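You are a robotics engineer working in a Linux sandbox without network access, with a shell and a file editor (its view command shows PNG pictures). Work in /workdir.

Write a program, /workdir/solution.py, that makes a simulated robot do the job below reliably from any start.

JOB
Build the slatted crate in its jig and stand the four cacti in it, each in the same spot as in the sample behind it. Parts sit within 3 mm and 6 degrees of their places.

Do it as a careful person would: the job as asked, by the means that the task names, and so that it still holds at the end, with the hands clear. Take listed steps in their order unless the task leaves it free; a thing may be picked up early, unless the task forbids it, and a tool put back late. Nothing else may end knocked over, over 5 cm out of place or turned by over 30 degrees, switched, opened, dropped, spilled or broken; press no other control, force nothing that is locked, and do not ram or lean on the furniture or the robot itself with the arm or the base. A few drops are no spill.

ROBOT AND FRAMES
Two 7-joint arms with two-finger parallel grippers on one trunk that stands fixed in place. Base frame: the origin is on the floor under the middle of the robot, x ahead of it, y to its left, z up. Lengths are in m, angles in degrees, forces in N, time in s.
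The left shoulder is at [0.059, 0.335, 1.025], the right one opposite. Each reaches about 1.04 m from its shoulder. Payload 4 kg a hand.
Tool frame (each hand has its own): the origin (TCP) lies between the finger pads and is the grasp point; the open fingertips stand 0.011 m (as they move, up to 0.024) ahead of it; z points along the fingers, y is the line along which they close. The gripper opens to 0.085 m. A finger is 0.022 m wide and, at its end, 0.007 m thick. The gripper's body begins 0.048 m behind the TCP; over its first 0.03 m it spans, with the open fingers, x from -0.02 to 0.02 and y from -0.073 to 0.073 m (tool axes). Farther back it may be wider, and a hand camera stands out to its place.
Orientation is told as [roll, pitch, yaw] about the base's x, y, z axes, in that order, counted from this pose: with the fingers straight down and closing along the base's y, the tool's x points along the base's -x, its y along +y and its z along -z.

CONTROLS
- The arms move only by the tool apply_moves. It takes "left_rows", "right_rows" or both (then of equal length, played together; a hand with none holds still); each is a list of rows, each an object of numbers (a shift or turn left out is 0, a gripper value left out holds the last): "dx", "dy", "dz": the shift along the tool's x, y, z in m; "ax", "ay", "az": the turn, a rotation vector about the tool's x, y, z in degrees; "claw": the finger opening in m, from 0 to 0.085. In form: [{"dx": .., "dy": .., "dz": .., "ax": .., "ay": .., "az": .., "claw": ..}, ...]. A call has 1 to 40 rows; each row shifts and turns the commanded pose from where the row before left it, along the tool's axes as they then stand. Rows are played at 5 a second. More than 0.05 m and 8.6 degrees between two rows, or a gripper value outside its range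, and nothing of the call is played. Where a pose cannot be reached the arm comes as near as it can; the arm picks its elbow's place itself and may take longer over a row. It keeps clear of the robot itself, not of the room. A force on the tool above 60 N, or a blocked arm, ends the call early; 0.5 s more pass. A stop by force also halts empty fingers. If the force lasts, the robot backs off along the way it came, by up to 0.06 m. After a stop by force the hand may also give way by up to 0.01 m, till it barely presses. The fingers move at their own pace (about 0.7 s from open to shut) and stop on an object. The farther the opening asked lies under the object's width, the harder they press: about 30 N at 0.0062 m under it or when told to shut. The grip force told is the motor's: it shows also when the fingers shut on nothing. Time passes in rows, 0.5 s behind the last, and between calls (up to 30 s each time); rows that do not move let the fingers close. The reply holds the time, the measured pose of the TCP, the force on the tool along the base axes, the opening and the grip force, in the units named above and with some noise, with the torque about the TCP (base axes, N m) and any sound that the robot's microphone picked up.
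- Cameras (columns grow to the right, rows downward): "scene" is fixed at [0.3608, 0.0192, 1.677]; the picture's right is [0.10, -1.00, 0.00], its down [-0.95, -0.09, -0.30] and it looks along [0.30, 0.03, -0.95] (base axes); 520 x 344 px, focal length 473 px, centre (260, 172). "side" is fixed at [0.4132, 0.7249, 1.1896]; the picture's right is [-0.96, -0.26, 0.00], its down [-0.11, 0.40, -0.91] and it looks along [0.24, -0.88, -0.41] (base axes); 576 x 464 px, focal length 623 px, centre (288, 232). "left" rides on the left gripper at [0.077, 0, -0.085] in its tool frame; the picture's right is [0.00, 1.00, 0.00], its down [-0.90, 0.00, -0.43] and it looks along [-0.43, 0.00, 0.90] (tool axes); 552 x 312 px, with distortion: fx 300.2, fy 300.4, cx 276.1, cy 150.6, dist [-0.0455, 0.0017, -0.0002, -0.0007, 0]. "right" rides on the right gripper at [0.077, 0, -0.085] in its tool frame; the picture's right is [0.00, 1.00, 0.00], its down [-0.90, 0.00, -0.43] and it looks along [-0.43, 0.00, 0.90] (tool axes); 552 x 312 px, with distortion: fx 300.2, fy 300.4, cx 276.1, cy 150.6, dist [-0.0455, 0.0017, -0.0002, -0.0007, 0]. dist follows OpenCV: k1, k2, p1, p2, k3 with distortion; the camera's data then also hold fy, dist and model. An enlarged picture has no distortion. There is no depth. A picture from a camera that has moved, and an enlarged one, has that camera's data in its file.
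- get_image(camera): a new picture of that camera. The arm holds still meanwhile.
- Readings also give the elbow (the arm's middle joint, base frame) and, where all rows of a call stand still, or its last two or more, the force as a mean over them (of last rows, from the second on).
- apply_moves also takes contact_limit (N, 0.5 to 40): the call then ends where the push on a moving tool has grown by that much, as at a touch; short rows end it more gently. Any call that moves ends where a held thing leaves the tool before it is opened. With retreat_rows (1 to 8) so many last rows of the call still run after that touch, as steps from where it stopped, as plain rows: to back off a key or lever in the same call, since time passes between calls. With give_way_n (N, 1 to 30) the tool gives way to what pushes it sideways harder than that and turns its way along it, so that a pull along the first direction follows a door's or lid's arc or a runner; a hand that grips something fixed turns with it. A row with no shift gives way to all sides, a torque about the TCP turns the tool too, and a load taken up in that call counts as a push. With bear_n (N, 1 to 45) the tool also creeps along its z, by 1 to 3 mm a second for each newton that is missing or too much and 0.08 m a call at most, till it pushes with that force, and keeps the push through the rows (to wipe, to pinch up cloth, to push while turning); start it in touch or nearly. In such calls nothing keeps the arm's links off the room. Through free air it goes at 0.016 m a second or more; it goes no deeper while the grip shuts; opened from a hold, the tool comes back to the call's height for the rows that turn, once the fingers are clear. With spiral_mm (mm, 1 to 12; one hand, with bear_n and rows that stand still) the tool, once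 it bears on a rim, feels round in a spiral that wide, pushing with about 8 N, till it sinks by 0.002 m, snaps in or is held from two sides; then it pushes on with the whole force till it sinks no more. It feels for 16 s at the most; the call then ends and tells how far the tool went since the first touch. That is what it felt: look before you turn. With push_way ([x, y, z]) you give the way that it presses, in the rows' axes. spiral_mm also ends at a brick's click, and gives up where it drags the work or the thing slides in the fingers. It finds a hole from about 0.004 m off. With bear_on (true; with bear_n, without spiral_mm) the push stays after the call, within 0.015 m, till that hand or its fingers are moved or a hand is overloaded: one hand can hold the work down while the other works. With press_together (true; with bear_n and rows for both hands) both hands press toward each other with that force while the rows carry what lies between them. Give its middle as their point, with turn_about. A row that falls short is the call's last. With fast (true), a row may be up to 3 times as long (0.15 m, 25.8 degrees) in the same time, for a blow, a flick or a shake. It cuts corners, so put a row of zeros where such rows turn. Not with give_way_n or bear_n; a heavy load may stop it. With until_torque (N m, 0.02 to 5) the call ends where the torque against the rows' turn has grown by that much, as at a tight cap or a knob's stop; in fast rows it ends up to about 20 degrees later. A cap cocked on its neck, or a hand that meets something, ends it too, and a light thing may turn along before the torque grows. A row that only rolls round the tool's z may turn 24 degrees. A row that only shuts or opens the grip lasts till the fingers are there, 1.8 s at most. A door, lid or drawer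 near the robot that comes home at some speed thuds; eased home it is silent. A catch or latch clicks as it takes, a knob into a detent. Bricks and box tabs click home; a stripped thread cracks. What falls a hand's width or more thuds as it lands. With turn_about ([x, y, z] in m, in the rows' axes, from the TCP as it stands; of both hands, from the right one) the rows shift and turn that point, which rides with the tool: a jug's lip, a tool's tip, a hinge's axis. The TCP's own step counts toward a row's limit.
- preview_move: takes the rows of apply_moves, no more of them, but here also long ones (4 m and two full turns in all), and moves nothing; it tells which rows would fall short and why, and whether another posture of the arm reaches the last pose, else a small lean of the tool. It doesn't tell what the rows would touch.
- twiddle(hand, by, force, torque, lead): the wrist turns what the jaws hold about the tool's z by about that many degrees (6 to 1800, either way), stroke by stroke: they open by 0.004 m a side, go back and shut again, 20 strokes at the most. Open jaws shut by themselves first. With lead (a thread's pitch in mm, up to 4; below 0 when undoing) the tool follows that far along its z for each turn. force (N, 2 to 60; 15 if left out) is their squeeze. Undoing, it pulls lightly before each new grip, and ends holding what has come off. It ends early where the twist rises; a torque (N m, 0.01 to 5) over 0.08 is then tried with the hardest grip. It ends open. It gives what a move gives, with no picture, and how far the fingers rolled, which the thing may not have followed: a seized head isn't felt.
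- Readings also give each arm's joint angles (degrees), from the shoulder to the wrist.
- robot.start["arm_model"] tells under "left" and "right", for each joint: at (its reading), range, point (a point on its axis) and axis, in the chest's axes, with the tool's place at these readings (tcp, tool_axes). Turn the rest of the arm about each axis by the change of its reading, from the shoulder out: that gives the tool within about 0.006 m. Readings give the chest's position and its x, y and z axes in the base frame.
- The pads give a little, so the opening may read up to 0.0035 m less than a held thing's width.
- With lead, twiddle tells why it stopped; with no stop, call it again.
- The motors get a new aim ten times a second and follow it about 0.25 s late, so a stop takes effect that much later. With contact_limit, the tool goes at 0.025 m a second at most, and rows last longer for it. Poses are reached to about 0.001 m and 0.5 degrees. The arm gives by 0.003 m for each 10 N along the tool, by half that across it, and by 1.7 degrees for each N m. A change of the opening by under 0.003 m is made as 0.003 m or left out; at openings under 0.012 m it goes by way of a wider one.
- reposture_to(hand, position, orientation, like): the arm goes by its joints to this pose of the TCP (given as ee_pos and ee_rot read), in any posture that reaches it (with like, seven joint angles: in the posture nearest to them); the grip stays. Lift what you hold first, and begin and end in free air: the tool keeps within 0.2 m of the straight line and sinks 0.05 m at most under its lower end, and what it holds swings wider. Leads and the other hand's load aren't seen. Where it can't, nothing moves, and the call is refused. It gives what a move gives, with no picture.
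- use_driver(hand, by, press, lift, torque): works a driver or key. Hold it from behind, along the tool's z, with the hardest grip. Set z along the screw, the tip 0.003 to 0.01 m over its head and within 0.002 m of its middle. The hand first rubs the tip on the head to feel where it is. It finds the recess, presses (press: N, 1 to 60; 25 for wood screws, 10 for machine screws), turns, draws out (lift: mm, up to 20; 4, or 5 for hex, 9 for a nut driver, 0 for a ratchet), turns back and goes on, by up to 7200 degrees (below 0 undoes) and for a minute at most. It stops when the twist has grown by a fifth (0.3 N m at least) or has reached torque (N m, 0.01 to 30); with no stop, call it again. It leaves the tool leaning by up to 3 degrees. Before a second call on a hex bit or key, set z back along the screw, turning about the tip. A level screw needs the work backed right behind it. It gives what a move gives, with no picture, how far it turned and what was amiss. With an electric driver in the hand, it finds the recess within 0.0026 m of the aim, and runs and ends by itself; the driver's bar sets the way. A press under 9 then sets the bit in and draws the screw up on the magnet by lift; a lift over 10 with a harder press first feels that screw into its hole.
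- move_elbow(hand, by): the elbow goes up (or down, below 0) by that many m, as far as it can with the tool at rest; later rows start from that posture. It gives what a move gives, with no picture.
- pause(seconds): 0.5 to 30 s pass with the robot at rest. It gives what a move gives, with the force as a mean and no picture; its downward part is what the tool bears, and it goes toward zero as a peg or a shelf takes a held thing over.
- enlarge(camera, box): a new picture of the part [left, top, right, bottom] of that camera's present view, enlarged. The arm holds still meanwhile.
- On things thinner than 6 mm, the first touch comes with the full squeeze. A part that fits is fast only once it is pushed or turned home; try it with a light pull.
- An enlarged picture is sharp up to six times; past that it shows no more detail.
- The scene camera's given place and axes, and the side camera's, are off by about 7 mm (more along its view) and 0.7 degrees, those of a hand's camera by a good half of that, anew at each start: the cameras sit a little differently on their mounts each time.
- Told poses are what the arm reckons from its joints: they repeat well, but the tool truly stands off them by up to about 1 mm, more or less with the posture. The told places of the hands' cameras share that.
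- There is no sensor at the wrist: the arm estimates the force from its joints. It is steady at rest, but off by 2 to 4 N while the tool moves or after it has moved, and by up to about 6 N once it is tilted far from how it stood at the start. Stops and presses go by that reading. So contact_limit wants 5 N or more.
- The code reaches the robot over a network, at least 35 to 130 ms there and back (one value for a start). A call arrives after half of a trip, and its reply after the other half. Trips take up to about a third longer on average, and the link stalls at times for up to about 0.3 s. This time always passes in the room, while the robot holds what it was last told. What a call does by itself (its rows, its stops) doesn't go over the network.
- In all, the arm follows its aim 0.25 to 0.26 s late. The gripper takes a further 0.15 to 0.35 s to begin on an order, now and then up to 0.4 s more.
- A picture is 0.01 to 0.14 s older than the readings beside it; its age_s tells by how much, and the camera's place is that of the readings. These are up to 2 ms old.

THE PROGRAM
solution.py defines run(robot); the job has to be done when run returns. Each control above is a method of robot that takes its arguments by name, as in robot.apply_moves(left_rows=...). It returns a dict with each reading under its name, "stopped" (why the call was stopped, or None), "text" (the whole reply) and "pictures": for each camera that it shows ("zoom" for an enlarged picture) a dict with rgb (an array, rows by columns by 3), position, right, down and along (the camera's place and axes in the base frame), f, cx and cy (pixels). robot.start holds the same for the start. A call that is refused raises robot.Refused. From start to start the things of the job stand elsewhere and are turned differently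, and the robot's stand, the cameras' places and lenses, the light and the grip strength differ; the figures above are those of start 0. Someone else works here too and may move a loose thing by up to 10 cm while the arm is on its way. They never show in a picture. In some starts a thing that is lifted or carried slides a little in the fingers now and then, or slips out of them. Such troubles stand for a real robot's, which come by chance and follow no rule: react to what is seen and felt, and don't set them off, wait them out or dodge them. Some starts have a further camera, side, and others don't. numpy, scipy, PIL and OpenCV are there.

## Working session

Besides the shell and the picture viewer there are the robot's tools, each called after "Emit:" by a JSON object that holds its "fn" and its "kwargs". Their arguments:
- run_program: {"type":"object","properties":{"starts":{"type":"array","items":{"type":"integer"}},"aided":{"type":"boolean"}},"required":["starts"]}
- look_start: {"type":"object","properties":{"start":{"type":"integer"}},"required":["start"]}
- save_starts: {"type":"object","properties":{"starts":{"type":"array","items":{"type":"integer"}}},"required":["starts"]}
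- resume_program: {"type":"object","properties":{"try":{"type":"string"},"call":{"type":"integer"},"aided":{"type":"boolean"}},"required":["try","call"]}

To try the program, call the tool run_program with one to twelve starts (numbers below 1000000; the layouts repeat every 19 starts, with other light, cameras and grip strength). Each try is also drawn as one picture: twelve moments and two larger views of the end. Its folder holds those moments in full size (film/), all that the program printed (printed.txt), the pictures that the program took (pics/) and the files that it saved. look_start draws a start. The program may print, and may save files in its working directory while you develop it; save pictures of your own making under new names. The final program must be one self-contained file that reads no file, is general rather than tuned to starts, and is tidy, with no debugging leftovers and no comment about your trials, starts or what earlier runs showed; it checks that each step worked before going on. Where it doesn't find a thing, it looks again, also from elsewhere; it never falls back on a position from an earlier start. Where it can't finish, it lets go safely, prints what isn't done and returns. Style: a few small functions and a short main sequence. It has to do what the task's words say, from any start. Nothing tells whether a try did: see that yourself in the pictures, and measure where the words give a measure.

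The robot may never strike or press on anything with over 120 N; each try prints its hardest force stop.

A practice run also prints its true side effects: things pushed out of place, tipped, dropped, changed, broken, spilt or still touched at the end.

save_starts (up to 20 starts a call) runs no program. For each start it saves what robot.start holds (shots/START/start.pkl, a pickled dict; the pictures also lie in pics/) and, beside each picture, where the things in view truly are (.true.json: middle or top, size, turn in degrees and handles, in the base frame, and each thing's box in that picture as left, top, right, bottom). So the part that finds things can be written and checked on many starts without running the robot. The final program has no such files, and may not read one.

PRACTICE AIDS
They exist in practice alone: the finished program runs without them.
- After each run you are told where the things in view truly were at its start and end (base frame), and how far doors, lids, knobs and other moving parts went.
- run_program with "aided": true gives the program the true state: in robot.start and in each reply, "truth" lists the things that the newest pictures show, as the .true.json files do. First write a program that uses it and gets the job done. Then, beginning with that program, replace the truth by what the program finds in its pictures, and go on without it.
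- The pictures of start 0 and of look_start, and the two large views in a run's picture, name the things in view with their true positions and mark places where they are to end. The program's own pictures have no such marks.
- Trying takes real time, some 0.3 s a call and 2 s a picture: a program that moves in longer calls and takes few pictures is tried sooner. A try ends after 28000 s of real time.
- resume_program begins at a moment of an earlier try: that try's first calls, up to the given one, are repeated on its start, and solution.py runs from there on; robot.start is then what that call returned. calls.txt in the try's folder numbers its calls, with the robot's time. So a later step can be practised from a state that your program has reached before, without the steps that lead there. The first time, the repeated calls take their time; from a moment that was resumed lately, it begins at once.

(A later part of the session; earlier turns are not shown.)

```bash
cd /workdir && ls && wc -l src/* && cat src/a_base.py
```

```text
__pycache__
dev.py
dv.py
e1.py
e2.py
e3.py
e4.py
ed.py
final.py
fitdev.py
g1.py
lg.sh
m1.py
m2.py
m3.py
m4.py
m5.py
mk.sh
mont.py
pics
runs
rv.py
shots
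show.py
sm.py
solution.py
src
st.py
start0
t1.py
t10.py
t11.py
t2.py
t20.py
t21.py
t22.py
t23.py
t24.py
t25.py
t26.py
t27.py
t28.py
t29.py
t3.py
t30.py
t4.py
t5.py
t6.py
t7.py
t8.py
t9.py
tr.py
truth.py
util.py
v
  379 src/a_base.py
   90 src/b_vision.py
  144 src/c_parts.py
  122 src/d_survey.py
  377 src/e_job.py
    7 src/t_reach.py
   31 src/t_survey.py
   85 src/z_debug.py
 1235 total
"""Build the slatted crate in its jig, then stand the four cacti in it as in the sample.

Lengths are in mm, angles in degrees, and poses are 4x4 matrices in the base frame.
A hand's pose has its origin at the shut fingertips, z toward the wrist, y along the
line on which the fingers close, and the hand camera on its -x side.
"""
import itertools
from collections import namedtuple

import cv2
import numpy as np
from numpy.linalg import inv, norm
from scipy.ndimage import map_coordinates
from scipy.optimize import least_squares
from scipy.spatial.transform import Rotation


class Stuck(Exception):
    """A step cannot be carried on."""


class Lost(Stuck):
    """A part is not where it was last known to be."""

    def __init__(self, part, why):
        super().__init__(why)
        self.part = part


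# ---------------------------------------------------------------- geometry

def frames(values):
    """Poses from rows of x, y, z, roll, pitch, yaw."""
    values = np.asarray(values, float)
    poses = np.tile(np.eye(4), values.shape[:-1] + (1, 1))
    poses[..., :3, :3] = Rotation.from_euler("xyz", values[..., 3:], degrees=True).as_matrix()
    poses[..., :3, 3] = values[..., :3]
    return poses


def frame(x=0, y=0, z=0, roll=0, pitch=0, yaw=0):
    return frames([x, y, z, roll, pitch, yaw])


def angles(pose):
    return Rotation.from_matrix(pose[:3, :3]).as_euler("xyz", degrees=True)


def values_of(pose):
    return np.r_[pose[:3, 3], angles(pose)]


def carry(pose, points):
    """Points given in a frame (or in each of a stack of frames), in the frame's parent."""
    return np.asarray(points, float) @ np.swapaxes(pose[..., :3, :3], -1, -2) + pose[..., None, :3, 3]


def raised(pose, by):
    return frame(z=by) @ pose


def mismatch(pose, goal):
    """Distance and angle between two poses."""
    turn = Rotation.from_matrix(pose[:3, :3].T @ goal[:3, :3]).magnitude()
    return norm(pose[:3, 3] - goal[:3, 3]), np.degrees(turn)


def pieces_of(a, b, step):
    """Short pieces (pairs of points) spread along a line."""
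    count = max(1, int(norm(b - a) / step))
    middles = a + np.outer((np.arange(count) + 1) / (count + 1), b - a)
    return np.stack([middles, middles + 0.1 * (b - a) / norm(b - a)], axis=1)


def edges(corners, z, closed=True, step=2.0):
    """Pieces along the rim of a level face; the bright face lies to their left."""
    corners = np.c_[np.array(corners, float), np.full(len(corners), z)]
    sides = zip(corners if closed else corners[:-1], np.roll(corners, -1, axis=0))
    return np.concatenate([pieces_of(a, b, step) for a, b in sides])


def square(x, y, half_x, half_y):
    return [(x + i * half_x, y + j * half_y) for i, j in ((-1, -1), (1, -1), (1, 1), (-1, 1))]


def circle(x, y, radius, count=20):
    return [(x + radius * np.cos(a), y + radius * np.sin(a)) for a in np.arange(count) * 2 * np.pi / count]


def moved(pose, pieces):
    return carry(pose, pieces.reshape(-1, 3)).reshape(pieces.shape)


def lattice(*axes):
    return np.stack(np.meshgrid(*axes, indexing="ij"), axis=-1).reshape(-1, len(axes)).astype(float)


def block(low, high, step, radius=0.0):
    """Spheres (x, y, z, radius) that fill a box."""
    return lattice(*[np.linspace(a, b, int(np.ceil((b - a) / step)) + 1) for a, b in zip(low, high)], [radius])


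def shifted(pose, spheres):
    return np.c_[carry(pose, spheres[:, :3]), spheres[:, 3]]


# ---------------------------------------------------------------- the kit

TABLE, OVER_ALL = 730.0, 865.0
QUARTERS = [(1, 1), (1, -1), (-1, 1), (-1, -1)]

# The crate's frame lies in the middle of its floor, level with the tops of the two battens.
HOLES = [frame(17.5 * i, 23 * j, -9) for i, j in QUARTERS]
SIDE_SEATS = [frame(-50.6, 0, 59, yaw=90), frame(50.6, 0, 59, yaw=-90)]
SLAT_SEATS = [frame(0, y, 9.5 + 19 * level) for level in range(3) for y in (-58, 58)]
SOCKET_EDGES = np.concatenate([edges(square(41.5 * i, 58 * j, 3.7, 3.7)[::-1], 0, step=1.2) for i, j in QUARTERS])
HOLE_EDGES = np.concatenate([edges(circle(*hole[:2, 3], 11.4)[::-1], -3.1) for hole in HOLES])
FLOOR_EDGES = np.concatenate([SOCKET_EDGES, HOLE_EDGES])

# A side's frame lies over the middle of its top slat, level with the post tops; y points outward.
POST_EDGES = np.concatenate(
    [edges(line, 0, False, 1.0) for x in (-58, 58) for line in (
        [(x - 6, -2), (x - 6, -14.5), (x - 3, -14.5)], [(x + 3, -14.5), (x + 6, -14.5), (x + 6, -2)],
        [(x - 2, -9.9), (x + 2, -9.9)])])
SIDE_EDGES = np.concatenate([POST_EDGES, edges([(-50, -1.5), (50, -1.5)], -4, False, 2.5),
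                             edges([(66, -1.5), (66, 1.5), (-66, 1.5), (-66, -1.5)], -4, False, 2.5)])
WALL_EDGES = np.concatenate([moved(seat, SIDE_EDGES) for seat in SIDE_SEATS])

# An end slat's frame lies in its middle, with x along it.
HALF_SLAT = np.concatenate([edges([(-32, -1.5), (32, -1.5)], 8, False, 1.5),
                            edges([(33, -1.3), (38.3, -1.3)], 9.5, False, 1.2),
                            edges([(-38.3, -1.3), (-33, -1.3)], 9.5, False, 1.2),
                            edges([(39.9, -1.2), (39.9, 1.2)], 8, False, 0.3)])
SLAT_EDGES = np.concatenate([HALF_SLAT, moved(frame(yaw=180), HALF_SLAT)])
SLAT_RIM = np.concatenate([moved(frame(roll=90) @ frame(yaw=yaw), edges(line, 0, False, step)) for yaw in (0, 180)
                           for line, step in (([(-32, -8), (32, -8)], 1.5), ([(39.9, -7.5), (39.9, 7.5)], 0.5),
                                              ([(33.5, -9.5), (38, -9.5)], 1), ([(-38, -9.5), (-33.5, -9.5)], 1))])

TOP_EDGES = np.concatenate([WALL_EDGES] + [moved(seat, SLAT_EDGES) for seat in SLAT_SEATS[-2:]])

# Where the parts stand in their racks, whose frames lie on the table under their middles.
SIDE_SLOTS = [frame(x, 0, 73, yaw=-90) for x in (-17.5, 30.5)]
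SLAT_SLOTS = [frame(x, y, 14.5) for y in (-36, 0, 36) for x in (-57, 57)]


# ---------------------------------------------------------------- hands and cameras

TIP, WRIST, UPPER_ARM, FOREARM, REACH = 24.0, 333.5, 421.0, 314.5, 732.0
TOOL_AXES = np.diag([-1.0, 1.0, -1.0])
ARM_PLAY = np.array([0.6, 0.6, 0.6, 0.2, 0.2, 0.2])


def hand_boxes(opening):
    """The hand's bulk as boxes (low corner, high corner); the first ten are its fingers and palm."""
    gap = opening / 2
    half = [((-11, gap, 0), (11, gap + 12, 36)), ((-14, gap, 36), (14, gap + 22, 42)),
            ((-14, gap, 42), (14, gap + 36, 57)), ((-19, 0, 57), (19, gap + 48, 72)),
            ((-19, 0, 72), (19, 68, 115))]
    other = [((x0, -y1, z0), (x1, -y0, z1)) for (x0, y0, z0), (x1, y1, z1) in half]
    rest = [((-46, -46, 115), (46, 46, 380)), ((30, -17, 102), (56, 17, 142)),
            ((-101, -20, 102), (-40, 20, 140)), ((-85, -47, 148), (0, 47, 195))]
    return np.array(half + other + rest, float)


def ramp(value, low, high):
    return np.clip((value - low) / (high - low), 0, 1)


class View:
    """One undistorted picture, with its camera's pose, its colour maps and what the hands hide."""

    def __init__(self, picture, mount, hands):
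        self.told = np.eye(4)
        axes = np.column_stack([picture[key] for key in ("right", "down", "along")])
        self.told[:3, :3] = Rotation.from_matrix(axes).as_matrix()
        self.told[:3, 3] = 1000 * np.asarray(picture["position"])
        self.pose = self.told @ mount
        self.f, self.centre = picture["f"], np.array([picture["cx"], picture["cy"]]) - 0.5
        self.rgb = np.asarray(picture["rgb"], np.float32)
        self.white = self.rgb.min(axis=2)
        self.shades = np.log(cv2.GaussianBlur(self.rgb, (0, 0), 0.8) + 6)
        red, green, blue = np.moveaxis(self.shades, 2, 0)
        plant = ramp(green - np.maximum(red, blue), 0.11, 0.23)
        self.colours = {
            "green": plant,
            "red": ramp(red - green, 0.05, 0.35),
            "yellow": ramp(np.minimum(red, green) - blue, 0.30, 0.50) * (1 - plant),
            "pink": ramp(np.minimum(red - 0.1, blue + 0.1) - green, 0.08, 0.20),
            "blue": ramp(blue - red, 0.15, 0.55),
            "grey": (1 - ramp(abs(blue - red), 0.15, 0.32)) * (1 - plant),
            "board": ramp(red - blue, 0.18, 0.36),
            "table": ramp(blue - red, 0.05, 0.20),
            "white": ramp(self.white, 110, 180) * (1 - ramp(blue - red, 0.10, 0.25)),
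        }
        self.free = np.ones(self.white.shape, np.uint8)
        for pose, opening in hands:
            for low, high in hand_boxes(opening)[:10]:
                corners = carry(pose, lattice(*zip(low - 1.5, high + 1.5)))
                if carry(inv(self.pose), corners)[:, 2].min() > 5:
                    blot(self.free, self.pixels(corners))

    def pixels(self, points):
        local = (points - self.pose[:3, 3]) @ self.pose[:3, :3]
        return self.centre + self.f * local[..., :2] / np.maximum(local[..., 2:], 1.0)

    def rays(self, pixels):
        return np.c_[(pixels - self.centre) / self.f, np.ones(len(pixels))] @ self.pose[:3, :3].T

    def scale(self, point):
        """Pixels for each mm at that point."""
        return self.f / max(carry(inv(self.pose), [point])[0, 2], 20.0)

    def sees(self, points):
        return read(self.free, self.pixels(points), order=0) > 0

    def clear_of(self, bodies, points):
        """Which points lie, in the picture, outside the outlines of some bodies made of spheres."""
        free = np.ones_like(self.free)
        for spheres in bodies:
            corners = spheres[:, None, :3] + (spheres[:, None, 3:] + 1) * np.r_[np.eye(3), -np.eye(3)]
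            blot(free, self.pixels(corners.reshape(-1, 3)))
        return read(free, self.pixels(points), order=0) > 0


def blot(image, pixels):
    cv2.fillConvexPoly(image, cv2.convexHull(pixels.round().astype(np.int32)), 0)


def read(image, pixels, order=1):
    return map_coordinates(image, [pixels[..., 1], pixels[..., 0]], order=order)


class Hand:
    """One arm with its gripper and its camera."""

    def __init__(self, robot, name):
        self.robot, self.name, self.reading = robot, name, robot.start
        self.side = 1 if name == "left" else -1
        self.other = self.load = None
        self.aim = self.pose
        self.shoulder = 1000 * (np.array(robot.start["chest position"]) + robot.start["arm_model"][name]["point"][1])
        self.mount = np.eye(4)
        self.lens = View(robot.start["pictures"][name], self.mount, [])
        self.camera = inv(self.pose) @ self.lens.told

    @property
    def pose(self):
        position = 1000 * np.array(self.reading[self.name + "_ee_pos"])
        return frame(*position, *self.reading[self.name + "_ee_rot"]) @ frame(z=-TIP)

    @property
    def opening(self):
        return 1000 * self.reading[self.name + "_gripper_width"]

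    def turn_of(self, pose):
        """Roll, pitch and yaw, the yaw counted the way round that this wrist can turn."""
        roll, pitch, yaw = angles(pose)
        return np.array([roll, pitch, self.side * ((self.side * yaw + 25) % 360 - 25)])

    def stretch(self, pose):
        return norm(carry(pose, [(0, 0, WRIST)])[0] - self.shoulder)

    def strain(self, pose):
        """A cost for taking a pose with the elbow up; infinite beyond the joints' ranges."""
        arm = carry(pose, [(0, 0, WRIST)])[0] - self.shoulder
        span, bearing = norm(arm), np.arctan2(arm[1], arm[0])
        if span > REACH:
            return np.inf
        slope = np.arcsin(arm[2] / span) - np.arccos((span ** 2 + FOREARM ** 2 - UPPER_ARM ** 2) / (2 * span * FOREARM))
        ahead, _, up = -pose[:3, 2] @ frame(pitch=-np.degrees(slope), yaw=np.degrees(bearing))[:3, :3]
        twist = self.side * (self.turn_of(pose)[2] - np.degrees(bearing))
        if up > -0.35 or ahead < -0.33 or not 15 < twist < 335:
            return np.inf
        return max(span - 700, 0) ** 2 / 400

    def reaching(self, pose, pivot):
        """The pose, leant about a point toward the shoulder as far as it takes to reach it."""
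        hinge = np.cross(pose[:3, 2], self.shoulder - pivot)
        lean = np.eye(4)
        lean[:3, :3] = Rotation.from_rotvec(hinge / norm(hinge), degrees=True).as_matrix()
        for _ in range(40):
            if self.stretch(pose) > REACH - 4:
                pose = frame(*pivot) @ lean @ frame(*-pivot) @ pose
        return pose

    def play(self, rows, **limits):
        for first in range(0, len(rows), 40):
            self.reading = self.robot.apply_moves(**{self.name + "_rows": rows[first:first + 40]}, **limits)
            if self.reading["stopped"] or "out of reach" in self.reading["text"]:
                return False
        return True

    def move(self, goal, step=30.0, opening=None, **limits):
        """Go to a pose, with the wrist on a straight course; False if that was cut short."""
        here = self.aim
        turns = np.array([self.turn_of(here), self.turn_of(goal)])
        wrists = np.array([carry(pose, [(0, 0, WRIST)])[0] for pose in (here, goal)])
        length = max(norm(wrists[1] - wrists[0]), mismatch(here, goal)[0])
        count = int(max(length / step, np.abs(turns[1] - turns[0]).sum() / 7.5)) + 1
        rows, last = [], here @ frame(z=TIP)
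        for share in np.arange(1, count + 1) / count:
            blend = np.array([1 - share, share])
            pose = frame(*(blend @ wrists), *(blend @ turns)) @ frame(z=-WRIST)
            pose[2, 3] = blend @ [here[2, 3], goal[2, 3]]
            tool = pose @ frame(z=TIP)
            change = inv(last) @ tool
            shift = TOOL_AXES @ change[:3, 3] / 1000
            turn = TOOL_AXES @ Rotation.from_matrix(change[:3, :3]).as_rotvec(degrees=True)
            rows.append(dict(zip(("dx", "dy", "dz", "ax", "ay", "az"), map(float, [*shift, *turn]))))
            last = tool
        if opening is not None:
            rows[0]["claw"] = opening / 1000
        free = self.play(rows + [{"dx": 0.0}], **limits)
        # Rows start from the pose last aimed at. The arm's own play is only partly chased, a push not at all.
        gap = values_of(inv(goal) @ self.pose)
        self.aim = goal if free and limits else goal @ frames(gap - 0.7 * np.clip(gap, -ARM_PLAY, ARM_PLAY))
        if self.load and self.opening < 0.45 * self.load.grip.width:
            part, self.load = self.load, None
            raise Lost(part, "it slipped out of the fingers")
        return free

    def feel(self, goal, step, force):
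        """Move until a touch of that force, and leave no push behind; False if there was such a touch."""
        free = self.move(goal, step, contact_limit=force)
        if free and self.pose[2, 3] - goal[2, 3] > 1.8:
            self.move(raised(goal, self.pose[2, 3] - goal[2, 3]))
        return free

    def grip(self, opening):
        self.load = None
        self.play([{"claw": opening / 1000}, {"dx": 0.0}])

    def aiming(self, target, distance, yaw, pitch):
        """The pose from which the camera has the target in the middle of its picture."""
        pose = frame(*target, pitch=pitch, yaw=yaw) @ frame(*-carry(self.camera, [(0, 0, distance)])[0])
        return self.reaching(pose, np.array(target))

    def over(self, pose, by):
        return self.reaching(raised(pose, by), pose[:3, 3] + [0, 0, by])

    def aloft(self, pose, height):
        """The pose lifted to a height for travelling, and drawn back from under the window sill."""
        tip = np.array([min(pose[0, 3], 845), pose[1, 3], max(pose[2, 3], height)])
        return self.reaching(frame(*(tip - pose[:3, 3])) @ pose, tip)

    def travel(self, goal, height=OVER_ALL + 20, opening=None):
        """Go up, across and down to a pose."""
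        if mismatch(self.pose, goal)[0] < 25 and mismatch(self.pose, goal)[1] < 20:
            return self.move(goal, 8, opening)
        return (self.move(self.aloft(self.pose, height), 15) and self.move(self.aloft(goal, height), 30, opening)
                and self.move(goal, 15))

    def rest(self):
        """Go aside, with the arm in its usual posture."""
        place = frame(450, 360 * self.side, 1020, yaw=20 * self.side)
        if mismatch(self.pose, place)[0] > 5:
            self.move(self.aloft(self.pose, OVER_ALL + 20), 15)
            self.move(place)
        joints = self.reading[self.name + "_joint angles"]
        if mismatch(self.pose, place)[0] > 5 or abs(joints[4]) > 70 or joints[5] < 30:
            self.reading = self.robot.reposture_to(
                hand=self.name, position=list((place @ frame(z=TIP))[:3, 3] / 1000), orientation=list(angles(place)),
                like=self.robot.start[self.name + "_joint angles"])
            self.aim = self.pose

    def look(self, points=None, margin=12.0):
        """A picture, enlarged to the given points with that margin round them."""
        size = np.array(self.lens.white.shape[::-1], float)
        middle, span = size / 2, size
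        if points is not None:
            self.lens.pose = self.pose @ self.camera @ self.mount
            pixels = np.clip(self.lens.pixels(points), 0, size)
            low, high = pixels.min(axis=0), pixels.max(axis=0)
            extent = high - low + 2 * margin * self.lens.scale(points.mean(axis=0))
            span = size * np.clip((extent / size).max(), 0.2, 1)
            middle = np.clip((low + high) / 2, span / 2, size - span / 2)
        box = [int(round(v)) for v in (*(middle - span / 2), *(middle + span / 2))]
        picture = self.robot.enlarge(camera=self.name, box=box)["pictures"]["zoom"]
        return View(picture, self.mount, [(hand.pose, hand.opening) for hand in (self, self.other)])
```

```bash
cd /workdir && cat src/b_vision.py src/c_parts.py
```

```text
# ---------------------------------------------------------------- fitting models to pictures
# A model is a function of a view and a pose. It gives pairs of an image and of edge pieces
# (in the thing's own frame) at which that image falls by about 1 toward the outside.

def fall(image, pixels, gap):
    return read(image, pixels - gap) - read(image, pixels + gap)


def wooden(pieces):
    return lambda view, pose: [(view.white / 45, pieces)]


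def traced(views, model, pose):
    """The model's edges that each view can see: view, image, points, and 1 mm outward in pixels."""
    for view in views:
        for image, pieces in model(view, pose):
            pieces = pieces[view.sees(carry(pose, pieces[:, 0]))]
            if len(pieces):
                along = np.diff(view.pixels(moved(pose, pieces)), axis=1)[:, 0]
                outward = along[:, ::-1] * [-1, 1] / norm(along, axis=1, keepdims=True)
                yield view, image, pieces[:, 0], outward * view.scale(pose[:3, 3])


def agreement(traces, poses):
    """For each pose, the share of the model's edges that the pictures bear out."""
    total, count = np.zeros(len(poses)), 1
    for view, image, points, outward in traces:
        pixels = view.pixels(carry(poses, points))
        gap = outward * max(1.3, 1.3 / norm(outward[0]))
        total += np.clip(fall(image, pixels, gap), -0.3, 1).sum(axis=1)
        count += len(points)
    return total / count


def matched(traces, pose, span):
    """The steepest fall of the image within a span across each edge piece."""
    matches = []
    for view, image, points, outward in traces:
        scale = norm(outward[0])
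        offsets = np.linspace(-1, 1, 25) * max(span, 1.5 / scale)
        pixels = view.pixels(carry(pose, points))
        line = pixels[:, None] + offsets[:, None] * outward[:, None]
        falls = fall(image, line, outward[:, None] * max(0.35, 1 / scale))
        peak = falls.max(axis=1)
        crest = np.clip(falls - 0.8 * peak[:, None], 0, None) + 1e-9
        found = pixels + outward * (crest @ offsets / crest.sum(axis=1))[:, None]
        weight = ramp(peak, 0.1, 0.5) * (falls[:, [0, -1]].max(axis=1) < 0.9 * peak) * min(1.0, scale / 2)
        matches.append((view, points, found, outward * weight[:, None] / scale ** 2))
    return matches


def adjusted(matches, place, spread, start, tolerance):
    """The values, each within about its spread, for which place(values, view) fits the matches."""
    def misfit(shares):
        gaps = [((view.pixels(carry(place(shares * spread, view), points)) - found) * across).sum(axis=1)
                for view, points, found, across in matches]
        gaps = np.concatenate(gaps + [[]]) / tolerance
        return np.r_[np.sign(gaps) * np.sqrt(np.log1p(gaps ** 2)), 4 * shares]
    return least_squares(misfit, start / spread, max_nfev=25).x * spread


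def locate(views, model, guess, spread, pivot=None):
    """The pose near the guess that fits best, and its agreement.

    The spread bounds the shifts and turns, which are taken in the pivot's frame."""
    pivot = guess if pivot is None else pivot
    spread, local = np.maximum(spread, 0.01), inv(pivot) @ guess

    def place(values, view=None):
        return pivot @ frames(values) @ local

    traces = list(traced(views, model, guess))
    if not traces:
        return guess, 0.0
    points = carry(local, np.concatenate([trace[2] for trace in traces]))
    levers = [norm(np.delete(points, axis, axis=1), axis=1).mean() for axis in range(3)]
    grain = max(1.0, 1.2 / max(norm(trace[3][0]) for trace in traces))
    steps = grain * np.r_[1, 1, 1, np.degrees(1 / np.array(levers))]
    grid = lattice(*[step * np.arange(-count, count + 1) for step, count in zip(steps, spread // steps)])
    grid = grid[np.argsort(norm(grid / spread, axis=1) * np.random.default_rng(0).random(len(grid)))[:25000]]
    few = [(view, image, points[::len(points) // 90 + 1], outward[::len(points) // 90 + 1])
           for view, image, points, outward in traces]
    scores = np.concatenate([agreement(few, place(some)) for some in np.array_split(grid, len(grid) // 500 + 1)])
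    values = grid[np.argmax(scores - 0.02 * norm(grid / spread, axis=1))]
    for span in (1.6, 1.0, 0.7):
        traces = list(traced(views, model, place(values)))
        values = adjusted(matched(traces, place(values), span), place, spread, values, 0.3 * span * grain)
    return place(values), agreement(traces, place(values[None]))[0]


# ---------------------------------------------------------------- the cacti

def beads(*lines):
    """Spheres (x, y, z, radius) strung along lines whose corners are given the same way."""
    return np.concatenate([np.linspace(a, b, int(norm(np.subtract(a, b)) / 2) + 2)[:-1]
                           for line in lines for a, b in zip(line, line[1:])] + [[line[-1] for line in lines]])


def stem(x, y, top, radius):
    return [(x, y, 28, radius), (x, y, top - radius, radius)]


def branch(x, fork, top):
    return [(x / 2, 0, fork, 3.4), (x, 0, fork, 3.4), (x, 0, top - 3.4, 3.4)]


# A cactus's frame lies under the middle of its pot. Each kind has its green stems, its flower, the
# colours of pot and flower, and the width, heights and directions at which the plant can be held.
Kind = namedtuple("Kind", "stems flower pot bloom width heights turns")
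ALL_ROUND = range(0, 360, 15)
KINDS = {
    "barrel": Kind(beads([(0, 0, 33, 12), (0, 0, 40.5, 13.2), (0, 0, 45.5, 12.8)]), [(0, 0, 58, 4)],
                   "red", "pink", 25, (41, 46), ALL_ROUND),
    "cluster": Kind(beads(stem(1.1, 5.2, 78, 4.9), stem(-4, -2.5, 68.5, 5.4), stem(5.8, -2.8, 54, 4.4)),
                    [(-4, -2.5, 70, 3.4)], "grey", "white", 19, (50, 55), range(-3, 357, 60)),
    "column": Kind(beads(stem(0, 0, 80, 7.5)), [(0, 0, 82, 3.8)], "yellow", "yellow", 14.5, (58, 65), ALL_ROUND),
    "saguaro": Kind(beads(stem(0, 0, 92.3, 6.2), branch(12, 55, 81), branch(-12, 64.5, 84)), [],
                    "blue", None, 12.5, (66, 74), (-9, 0, 9, 171, 180, 189)),
}
POT = np.concatenate([np.c_[circle(0, 0, radius), [z] * 20] for radius, z in ((9.4, 0), (13.5, 17), (13.5, 25.5))])


def hidden(points, eye, spheres):
    """Which points have a sphere on their line of sight, in front of them or behind."""
    sight = (points - eye) / norm(points - eye, axis=1, keepdims=True)
    centres = spheres[:, :3] - eye
    return ((centres ** 2).sum(axis=1) - (sight @ centres.T) ** 2 < (spheres[:, 3] - 0.03) ** 2).any(axis=1)


def cactus_model(kind):
    """The outlines of the green stems and of the pot."""
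    stems, plant = kind.stems, np.array([*kind.stems, *kind.flower])

    def model(view, pose):
        eye = carry(inv(pose), [view.pose[:3, 3]])[0]
        distance = norm(stems[:, :3] - eye, axis=1, keepdims=True)
        sight, sine = (stems[:, :3] - eye) / distance, stems[:, 3:] / distance
        across = np.cross(sight, (0, 0, 1))
        across /= norm(across, axis=1, keepdims=True)
        normals = np.array([c * across + s * np.cross(sight, across) for c, s in circle(0, 0, 1, 40)])
        points = (stems[:, :3] + stems[:, 3:] * (normals * np.sqrt(1 - sine ** 2) - sight * sine)).reshape(-1, 3)
        green = np.stack([points, points + 0.1 * np.cross(normals, sight).reshape(-1, 3)], axis=1)
        pot = view.pixels(carry(pose, POT)).astype(np.float32)
        hull = POT[cv2.convexHull(pot, clockwise=True, returnPoints=False)[:, 0]]
        sides = zip(hull, np.roll(hull, -1, axis=0))
        rim = np.concatenate([pieces_of(a, b, 2.0) for a, b in sides])
        return [(1.3 * view.colours["green"], green[~hidden(points, eye, plant) & (points[:, 2] > 27)]),
                (1.3 * view.colours[kind.pot], rim[~hidden(rim[:, 0], eye, plant)])]
    return model


# ---------------------------------------------------------------- the parts

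def slat_outline(view, pose):
    """A slat before any background: its top if seen edge-on, else the rim of what looks like its face."""
    eye = carry(inv(pose), [view.pose[:3, 3]])[0]
    if abs(eye[1]) < 20:
        return wooden(SLAT_EDGES)(view, pose)
    face, halves = int(np.sign(eye[1])), []
    rim = SLAT_RIM[:, ::-face] + [0, 1.4 * face, 0]
    for half in (-1, 1):
        probes = view.pixels(carry(pose, lattice(half * np.arange(16, 34, 2), [1.5 * face], np.arange(-7, 3))))
        shade = [np.median(read(view.shades[..., channel], probes)) for channel in range(3)]
        halves.append((-1.5 * ramp(norm(view.shades - shade, axis=2), 0.08, 0.45), rim[half * rim[:, 0, 0] > 0]))
    return halves


# A grip is the hand's pose in the part's frame, the openings to hold, take and let go, and a cost.
Grip = namedtuple("Grip", "pose width wide loose cost")


def grip_at(height, depth, yaw, pitch, width, cost=0.0):
    """A grip on the part's z axis at that height, with the fingertips so deep beyond it."""
    pose = frame(z=height, yaw=yaw, pitch=pitch) @ frame(z=-depth)
    return Grip(pose, width, width + 11, max(width + 6, 13), cost + abs(pitch - 6) / 15)


class Part:
    """A thing to be moved, with its pose as last seen and its seat in the crate's frame.

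    slack, wobble and settle bound how far it may be off on the table, in the hand and (about its foot) in
    its seat. rise is the lift that frees it, entry the height over its seat at which it is lined up, and
    leeway how far above its seat it may be let go."""
    turns, foot, leeway = (0,), frame(), 3

    def __init__(self, name, pose, seat):
        self.name, self.pose, self.seat, self.done = name, pose, seat, False
        self.grip = self.held = None

    def spheres(self):
        return shifted(self.pose, self.bulk)

    def apart(self, pose, other):
        """The farthest that any point of the part goes from one pose to the other."""
        return norm(carry(pose, self.bulk[:, :3]) - carry(other, self.bulk[:, :3]), axis=1).max()


class Side(Part):
    model = outline = staticmethod(wooden(SIDE_EDGES))
    bulk = np.concatenate([block((-64, 0, -54), (64, 0, -6), 12, 2)]
                          + [block((x, -8, -60), (x, -8, -6), 9, 6.5) for x in (-58, 58)])
    grips = [grip_at(-12, 10, yaw, pitch, 3) for yaw in (0, 180) for pitch in range(-30, 31, 5)]
    slack, wobble, settle = (10, 12, 0.9, 0.5, 0.5, 4), (6, 0.9, 9, 0, 6, 0), (1.5, 0.8, 6, 7, 4, 0.8)
    rise, entry, foot = 40, 28, frame(0, -9, -59)


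class Slat(Part):
    model, outline = staticmethod(wooden(SLAT_EDGES)), staticmethod(slat_outline)
    bulk = block((-38, 0, -7.5), (38, 0, 6.5), 10, 1.5)
    grips = [grip_at(25, 26.5 / np.cos(np.radians(pitch)) - 11 * abs(np.tan(np.radians(pitch))), yaw, pitch, 3)
             for yaw in (0, 180) for pitch in range(-18, 19, 3)]
    slack, wobble, settle = (10, 12, 0.9, 0.5, 0.5, 4), (6, 0.9, 8, 0, 6, 0), (0.3, 3, 10, 0.5, 16, 6)
    turns, rise, leeway = (0, 180), 30, 6

    @property
    def entry(self):
        return 75 - self.seat[2, 3]


class Cactus(Part):
    slack, wobble, settle = (10, 10, 0.9, 0.5, 0.5, 25), (5, 2.5, 9, 1.5, 6, 20), (4, 4, 7, 10, 10, 20)
    turns, entry = range(0, 360, 30), 76

    def __init__(self, name, seat):
        super().__init__(name + " cactus", None, seat)
        self.kind = kind = KINDS[name]
        self.model = self.outline = cactus_model(kind)
        self.bulk = np.array([*kind.stems[::2], *kind.flower, (0, 0, 10, 10.5), (0, 0, 20, 14)])
        self.rise = (self.bulk[:, 2] + self.bulk[:, 3]).max() - kind.heights[0] + 24
        self.grips = [grip_at(height, 12, yaw, pitch, kind.width, 0.5 * shallow) for yaw in kind.turns
                      for shallow, height in enumerate(kind.heights) for pitch in range(-40, 41, 8)]
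        self.grips += [grip_at(22, 8, yaw, pitch, 27, 2) for yaw in ALL_ROUND for pitch in (-48, 48)]
```

```bash
cd /workdir && cat src/d_survey.py
```

```text
# ---------------------------------------------------------------- surveying the table

def ring(half_x, half_y, z):
    shares = np.linspace(-1, 1, 5)
    return np.r_[lattice(half_x * shares, [-half_y, half_y], [z]), lattice([-half_x, half_x], half_y * shares, [z])]


def axis(*heights):
    return lattice([0], [0], heights)


# A pattern lists a colour, its weight, and the points over a thing's foot that show it.
JIG_LOOK = [("board", 1, ring(61, 78, 6)), ("white", 1, ring(42, 56, 16)), ("table", 0.5, ring(76, 96, 0))]
SLAT_RACK_LOOK = [("board", 1, ring(105, 52, 5)), ("table", 1, ring(118, 65, 0)),
                  ("board", 0.5, lattice([-80, -40, 0, 40, 80], [-18, 18], [5]))]
SIDE_RACK_LOOK = [("board", 1, ring(46, 73, 5)[:15]), ("table", 1, ring(58, 86, 0)[:15]),
                  ("table", -1, ring(25, 60, 60)), ("board", -1, ring(20, 50, 55)), ("green", -1, ring(25, 60, 65)),
                  ("white", 0.5, lattice([-25, 23], [-58, 58], [73]))]
SAMPLE_LOOK = [("green", 1, lattice([-17.5, 17.5], [-23, 23], [46, 54, 62])), ("green", -1, ring(50, 58, 50)),
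               ("table", -1, ring(50, 58, 50)), ("white", 0.5, lattice([-42, 42], [-58, 58], [59]))]
PLANT_LOOK = [("green", 1, axis(36, 43, 50)), ("green", -1, ring(24, 24, 40))]
BARE_LOOK = [("table", 1, np.r_[ring(26, 26, 0), ring(12, 12, 0)])]


def evidence(views, pattern, spots):
    """How well the views show a pattern standing at each of the spots."""
    total = 0
    for colour, weight, points in pattern:
        shown, seen = 0, 0.2
        for view in views:
            pixels = view.pixels(spots[:, None] + points)
            free = read(view.free, pixels, order=0)
            shown, seen = shown + free * read(view.colours[colour], pixels), seen + free
        total = total + weight * (shown / seen).mean(axis=1)
    return total / sum(max(weight, 0) for _, weight, _ in pattern)


def table_spots(step):
    return lattice(np.arange(480, 980, step), np.arange(-480, 420, step), [TABLE])


def find_fixture(views, pattern, taken):
    """Where a jig or rack stands on the table, away from the poses taken, and how clear that is."""
    spots = table_spots(8)
    for pose in taken:
        spots = spots[norm(spots - pose[:3, 3], axis=1) > 120]
    spots = spots[evidence(views, pattern, spots).argmax()] + lattice(*[np.arange(-8, 9, 2)] * 2, [0])
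    scores = evidence(views, pattern, spots)
    return frame(*spots[scores.argmax()]), scores.max()


def crown(kind):
    """The pattern of a cactus's top."""
    x, y, z, radius = kind.stems[kind.stems[:, 2].argmax()]
    pattern = [("green", 1, (x, y, z + radius) - axis(10, 16, 22))]
    if kind.flower:
        return pattern + [(kind.bloom, 1, kind.flower[0][:3] + 1.5 * lattice([-1, 1], [-1, 1], [0]))]
    return pattern + [("green", 0.5, axis(z, z + 3))]


def find_sample(views, crate):
    """Roughly where the sample stands behind the jig."""
    spots = crate[:3, 3] + lattice(np.arange(100, 320, 3), np.arange(-200, 200, 3), [22])
    best = (-np.inf, None)
    for yaw in range(-42, 43, 6):
        pattern = [(colour, weight, carry(frame(yaw=yaw), points)) for colour, weight, points in SAMPLE_LOOK]
        scores = evidence(views, pattern, spots)
        if scores.max() > best[0]:
            best = (scores.max(), frame(*spots[scores.argmax()], yaw=yaw))
    return best[1]


def best_order(scores):
    """The kinds, hole by hole, that suit a table of scores best, and their lead over the next best order."""
    totals = {order: sum(row[kind] for row, kind in zip(scores, order)) for order in itertools.permutations(KINDS)}
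    first, second = sorted(totals, key=totals.get, reverse=True)[:2]
    return first, totals[first] - totals[second]


def likely_spots(views, spots, count):
    """The spots at which something slim and green stands, the clearest first."""
    scores, found = evidence(views, PLANT_LOOK, spots), []
    while len(found) < count and scores.max() > 0.3:
        found.append(spots[scores.argmax()])
        scores[norm(spots - found[-1], axis=1) < 25] = 0
    return found


def fit_cactus(views, kind, spot, within):
    """The best pose of this kind of cactus standing near a spot, and its agreement."""
    yaws, model = [0] if kind.turns is ALL_ROUND else range(0, 360, 45), cactus_model(kind)
    fits = [locate(views, model, frame(*spot, yaw=yaw), [within, within, 0, 0, 0, 24]) for yaw in yaws]
    pose, score = max(fits, key=lambda fit: fit[1])
    colours = [(colour, weight, carry(pose, points) - pose[:3, 3]) for colour, weight, points in crown(kind)]
    colours.append((kind.pot, 1, lattice([-11], [-5, 0, 5], [10, 19])))
    return pose, (score + evidence(views, colours, pose[None, :3, 3])[0]) / 2


def calibrate(hand, crate):
    """Learn how the hand's camera sits on its mount, from the crate's floor; gives the floor's pose."""
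    floor, matches = wooden(FLOOR_EDGES), []
    hand.other.rest()
    for yaw, pitch, distance in ((0, -12, 290), (90, 10, 260), (270, 0, 270), (180, 25, 250)):
        hand.move(hand.aiming(crate[:3, 3], distance, yaw * hand.side, pitch), opening=6)
        view = hand.look(carry(crate, FLOOR_EDGES[:, 0]), 20)
        pose, _ = locate([view], floor, crate, [22, 22, 0, 0, 0, 6])
        pose, score = locate([view], floor, pose, [4, 4, 14, 1, 1, 1])
        if score > 0.5:
            matches += matched(traced([view], floor, pose), pose, 0.7)
    if len(matches) < 3:
        raise Stuck("the crate's floor cannot be made out")

    def place(values, view):
        return view.pose @ inv(view.told @ frames(values[:6])) @ crate @ frames(values[6:])

    values, spread = np.zeros(12), np.array([12, 12, 25, 2, 2, 2, 30, 30, 0.3, 0.1, 0.1, 10])
    for tolerance in (10, 2, 0.4):
        values = adjusted(matches, place, spread, values, tolerance)
    hand.mount = frames(values[:6])
    return crate @ frames(values[6:])
```

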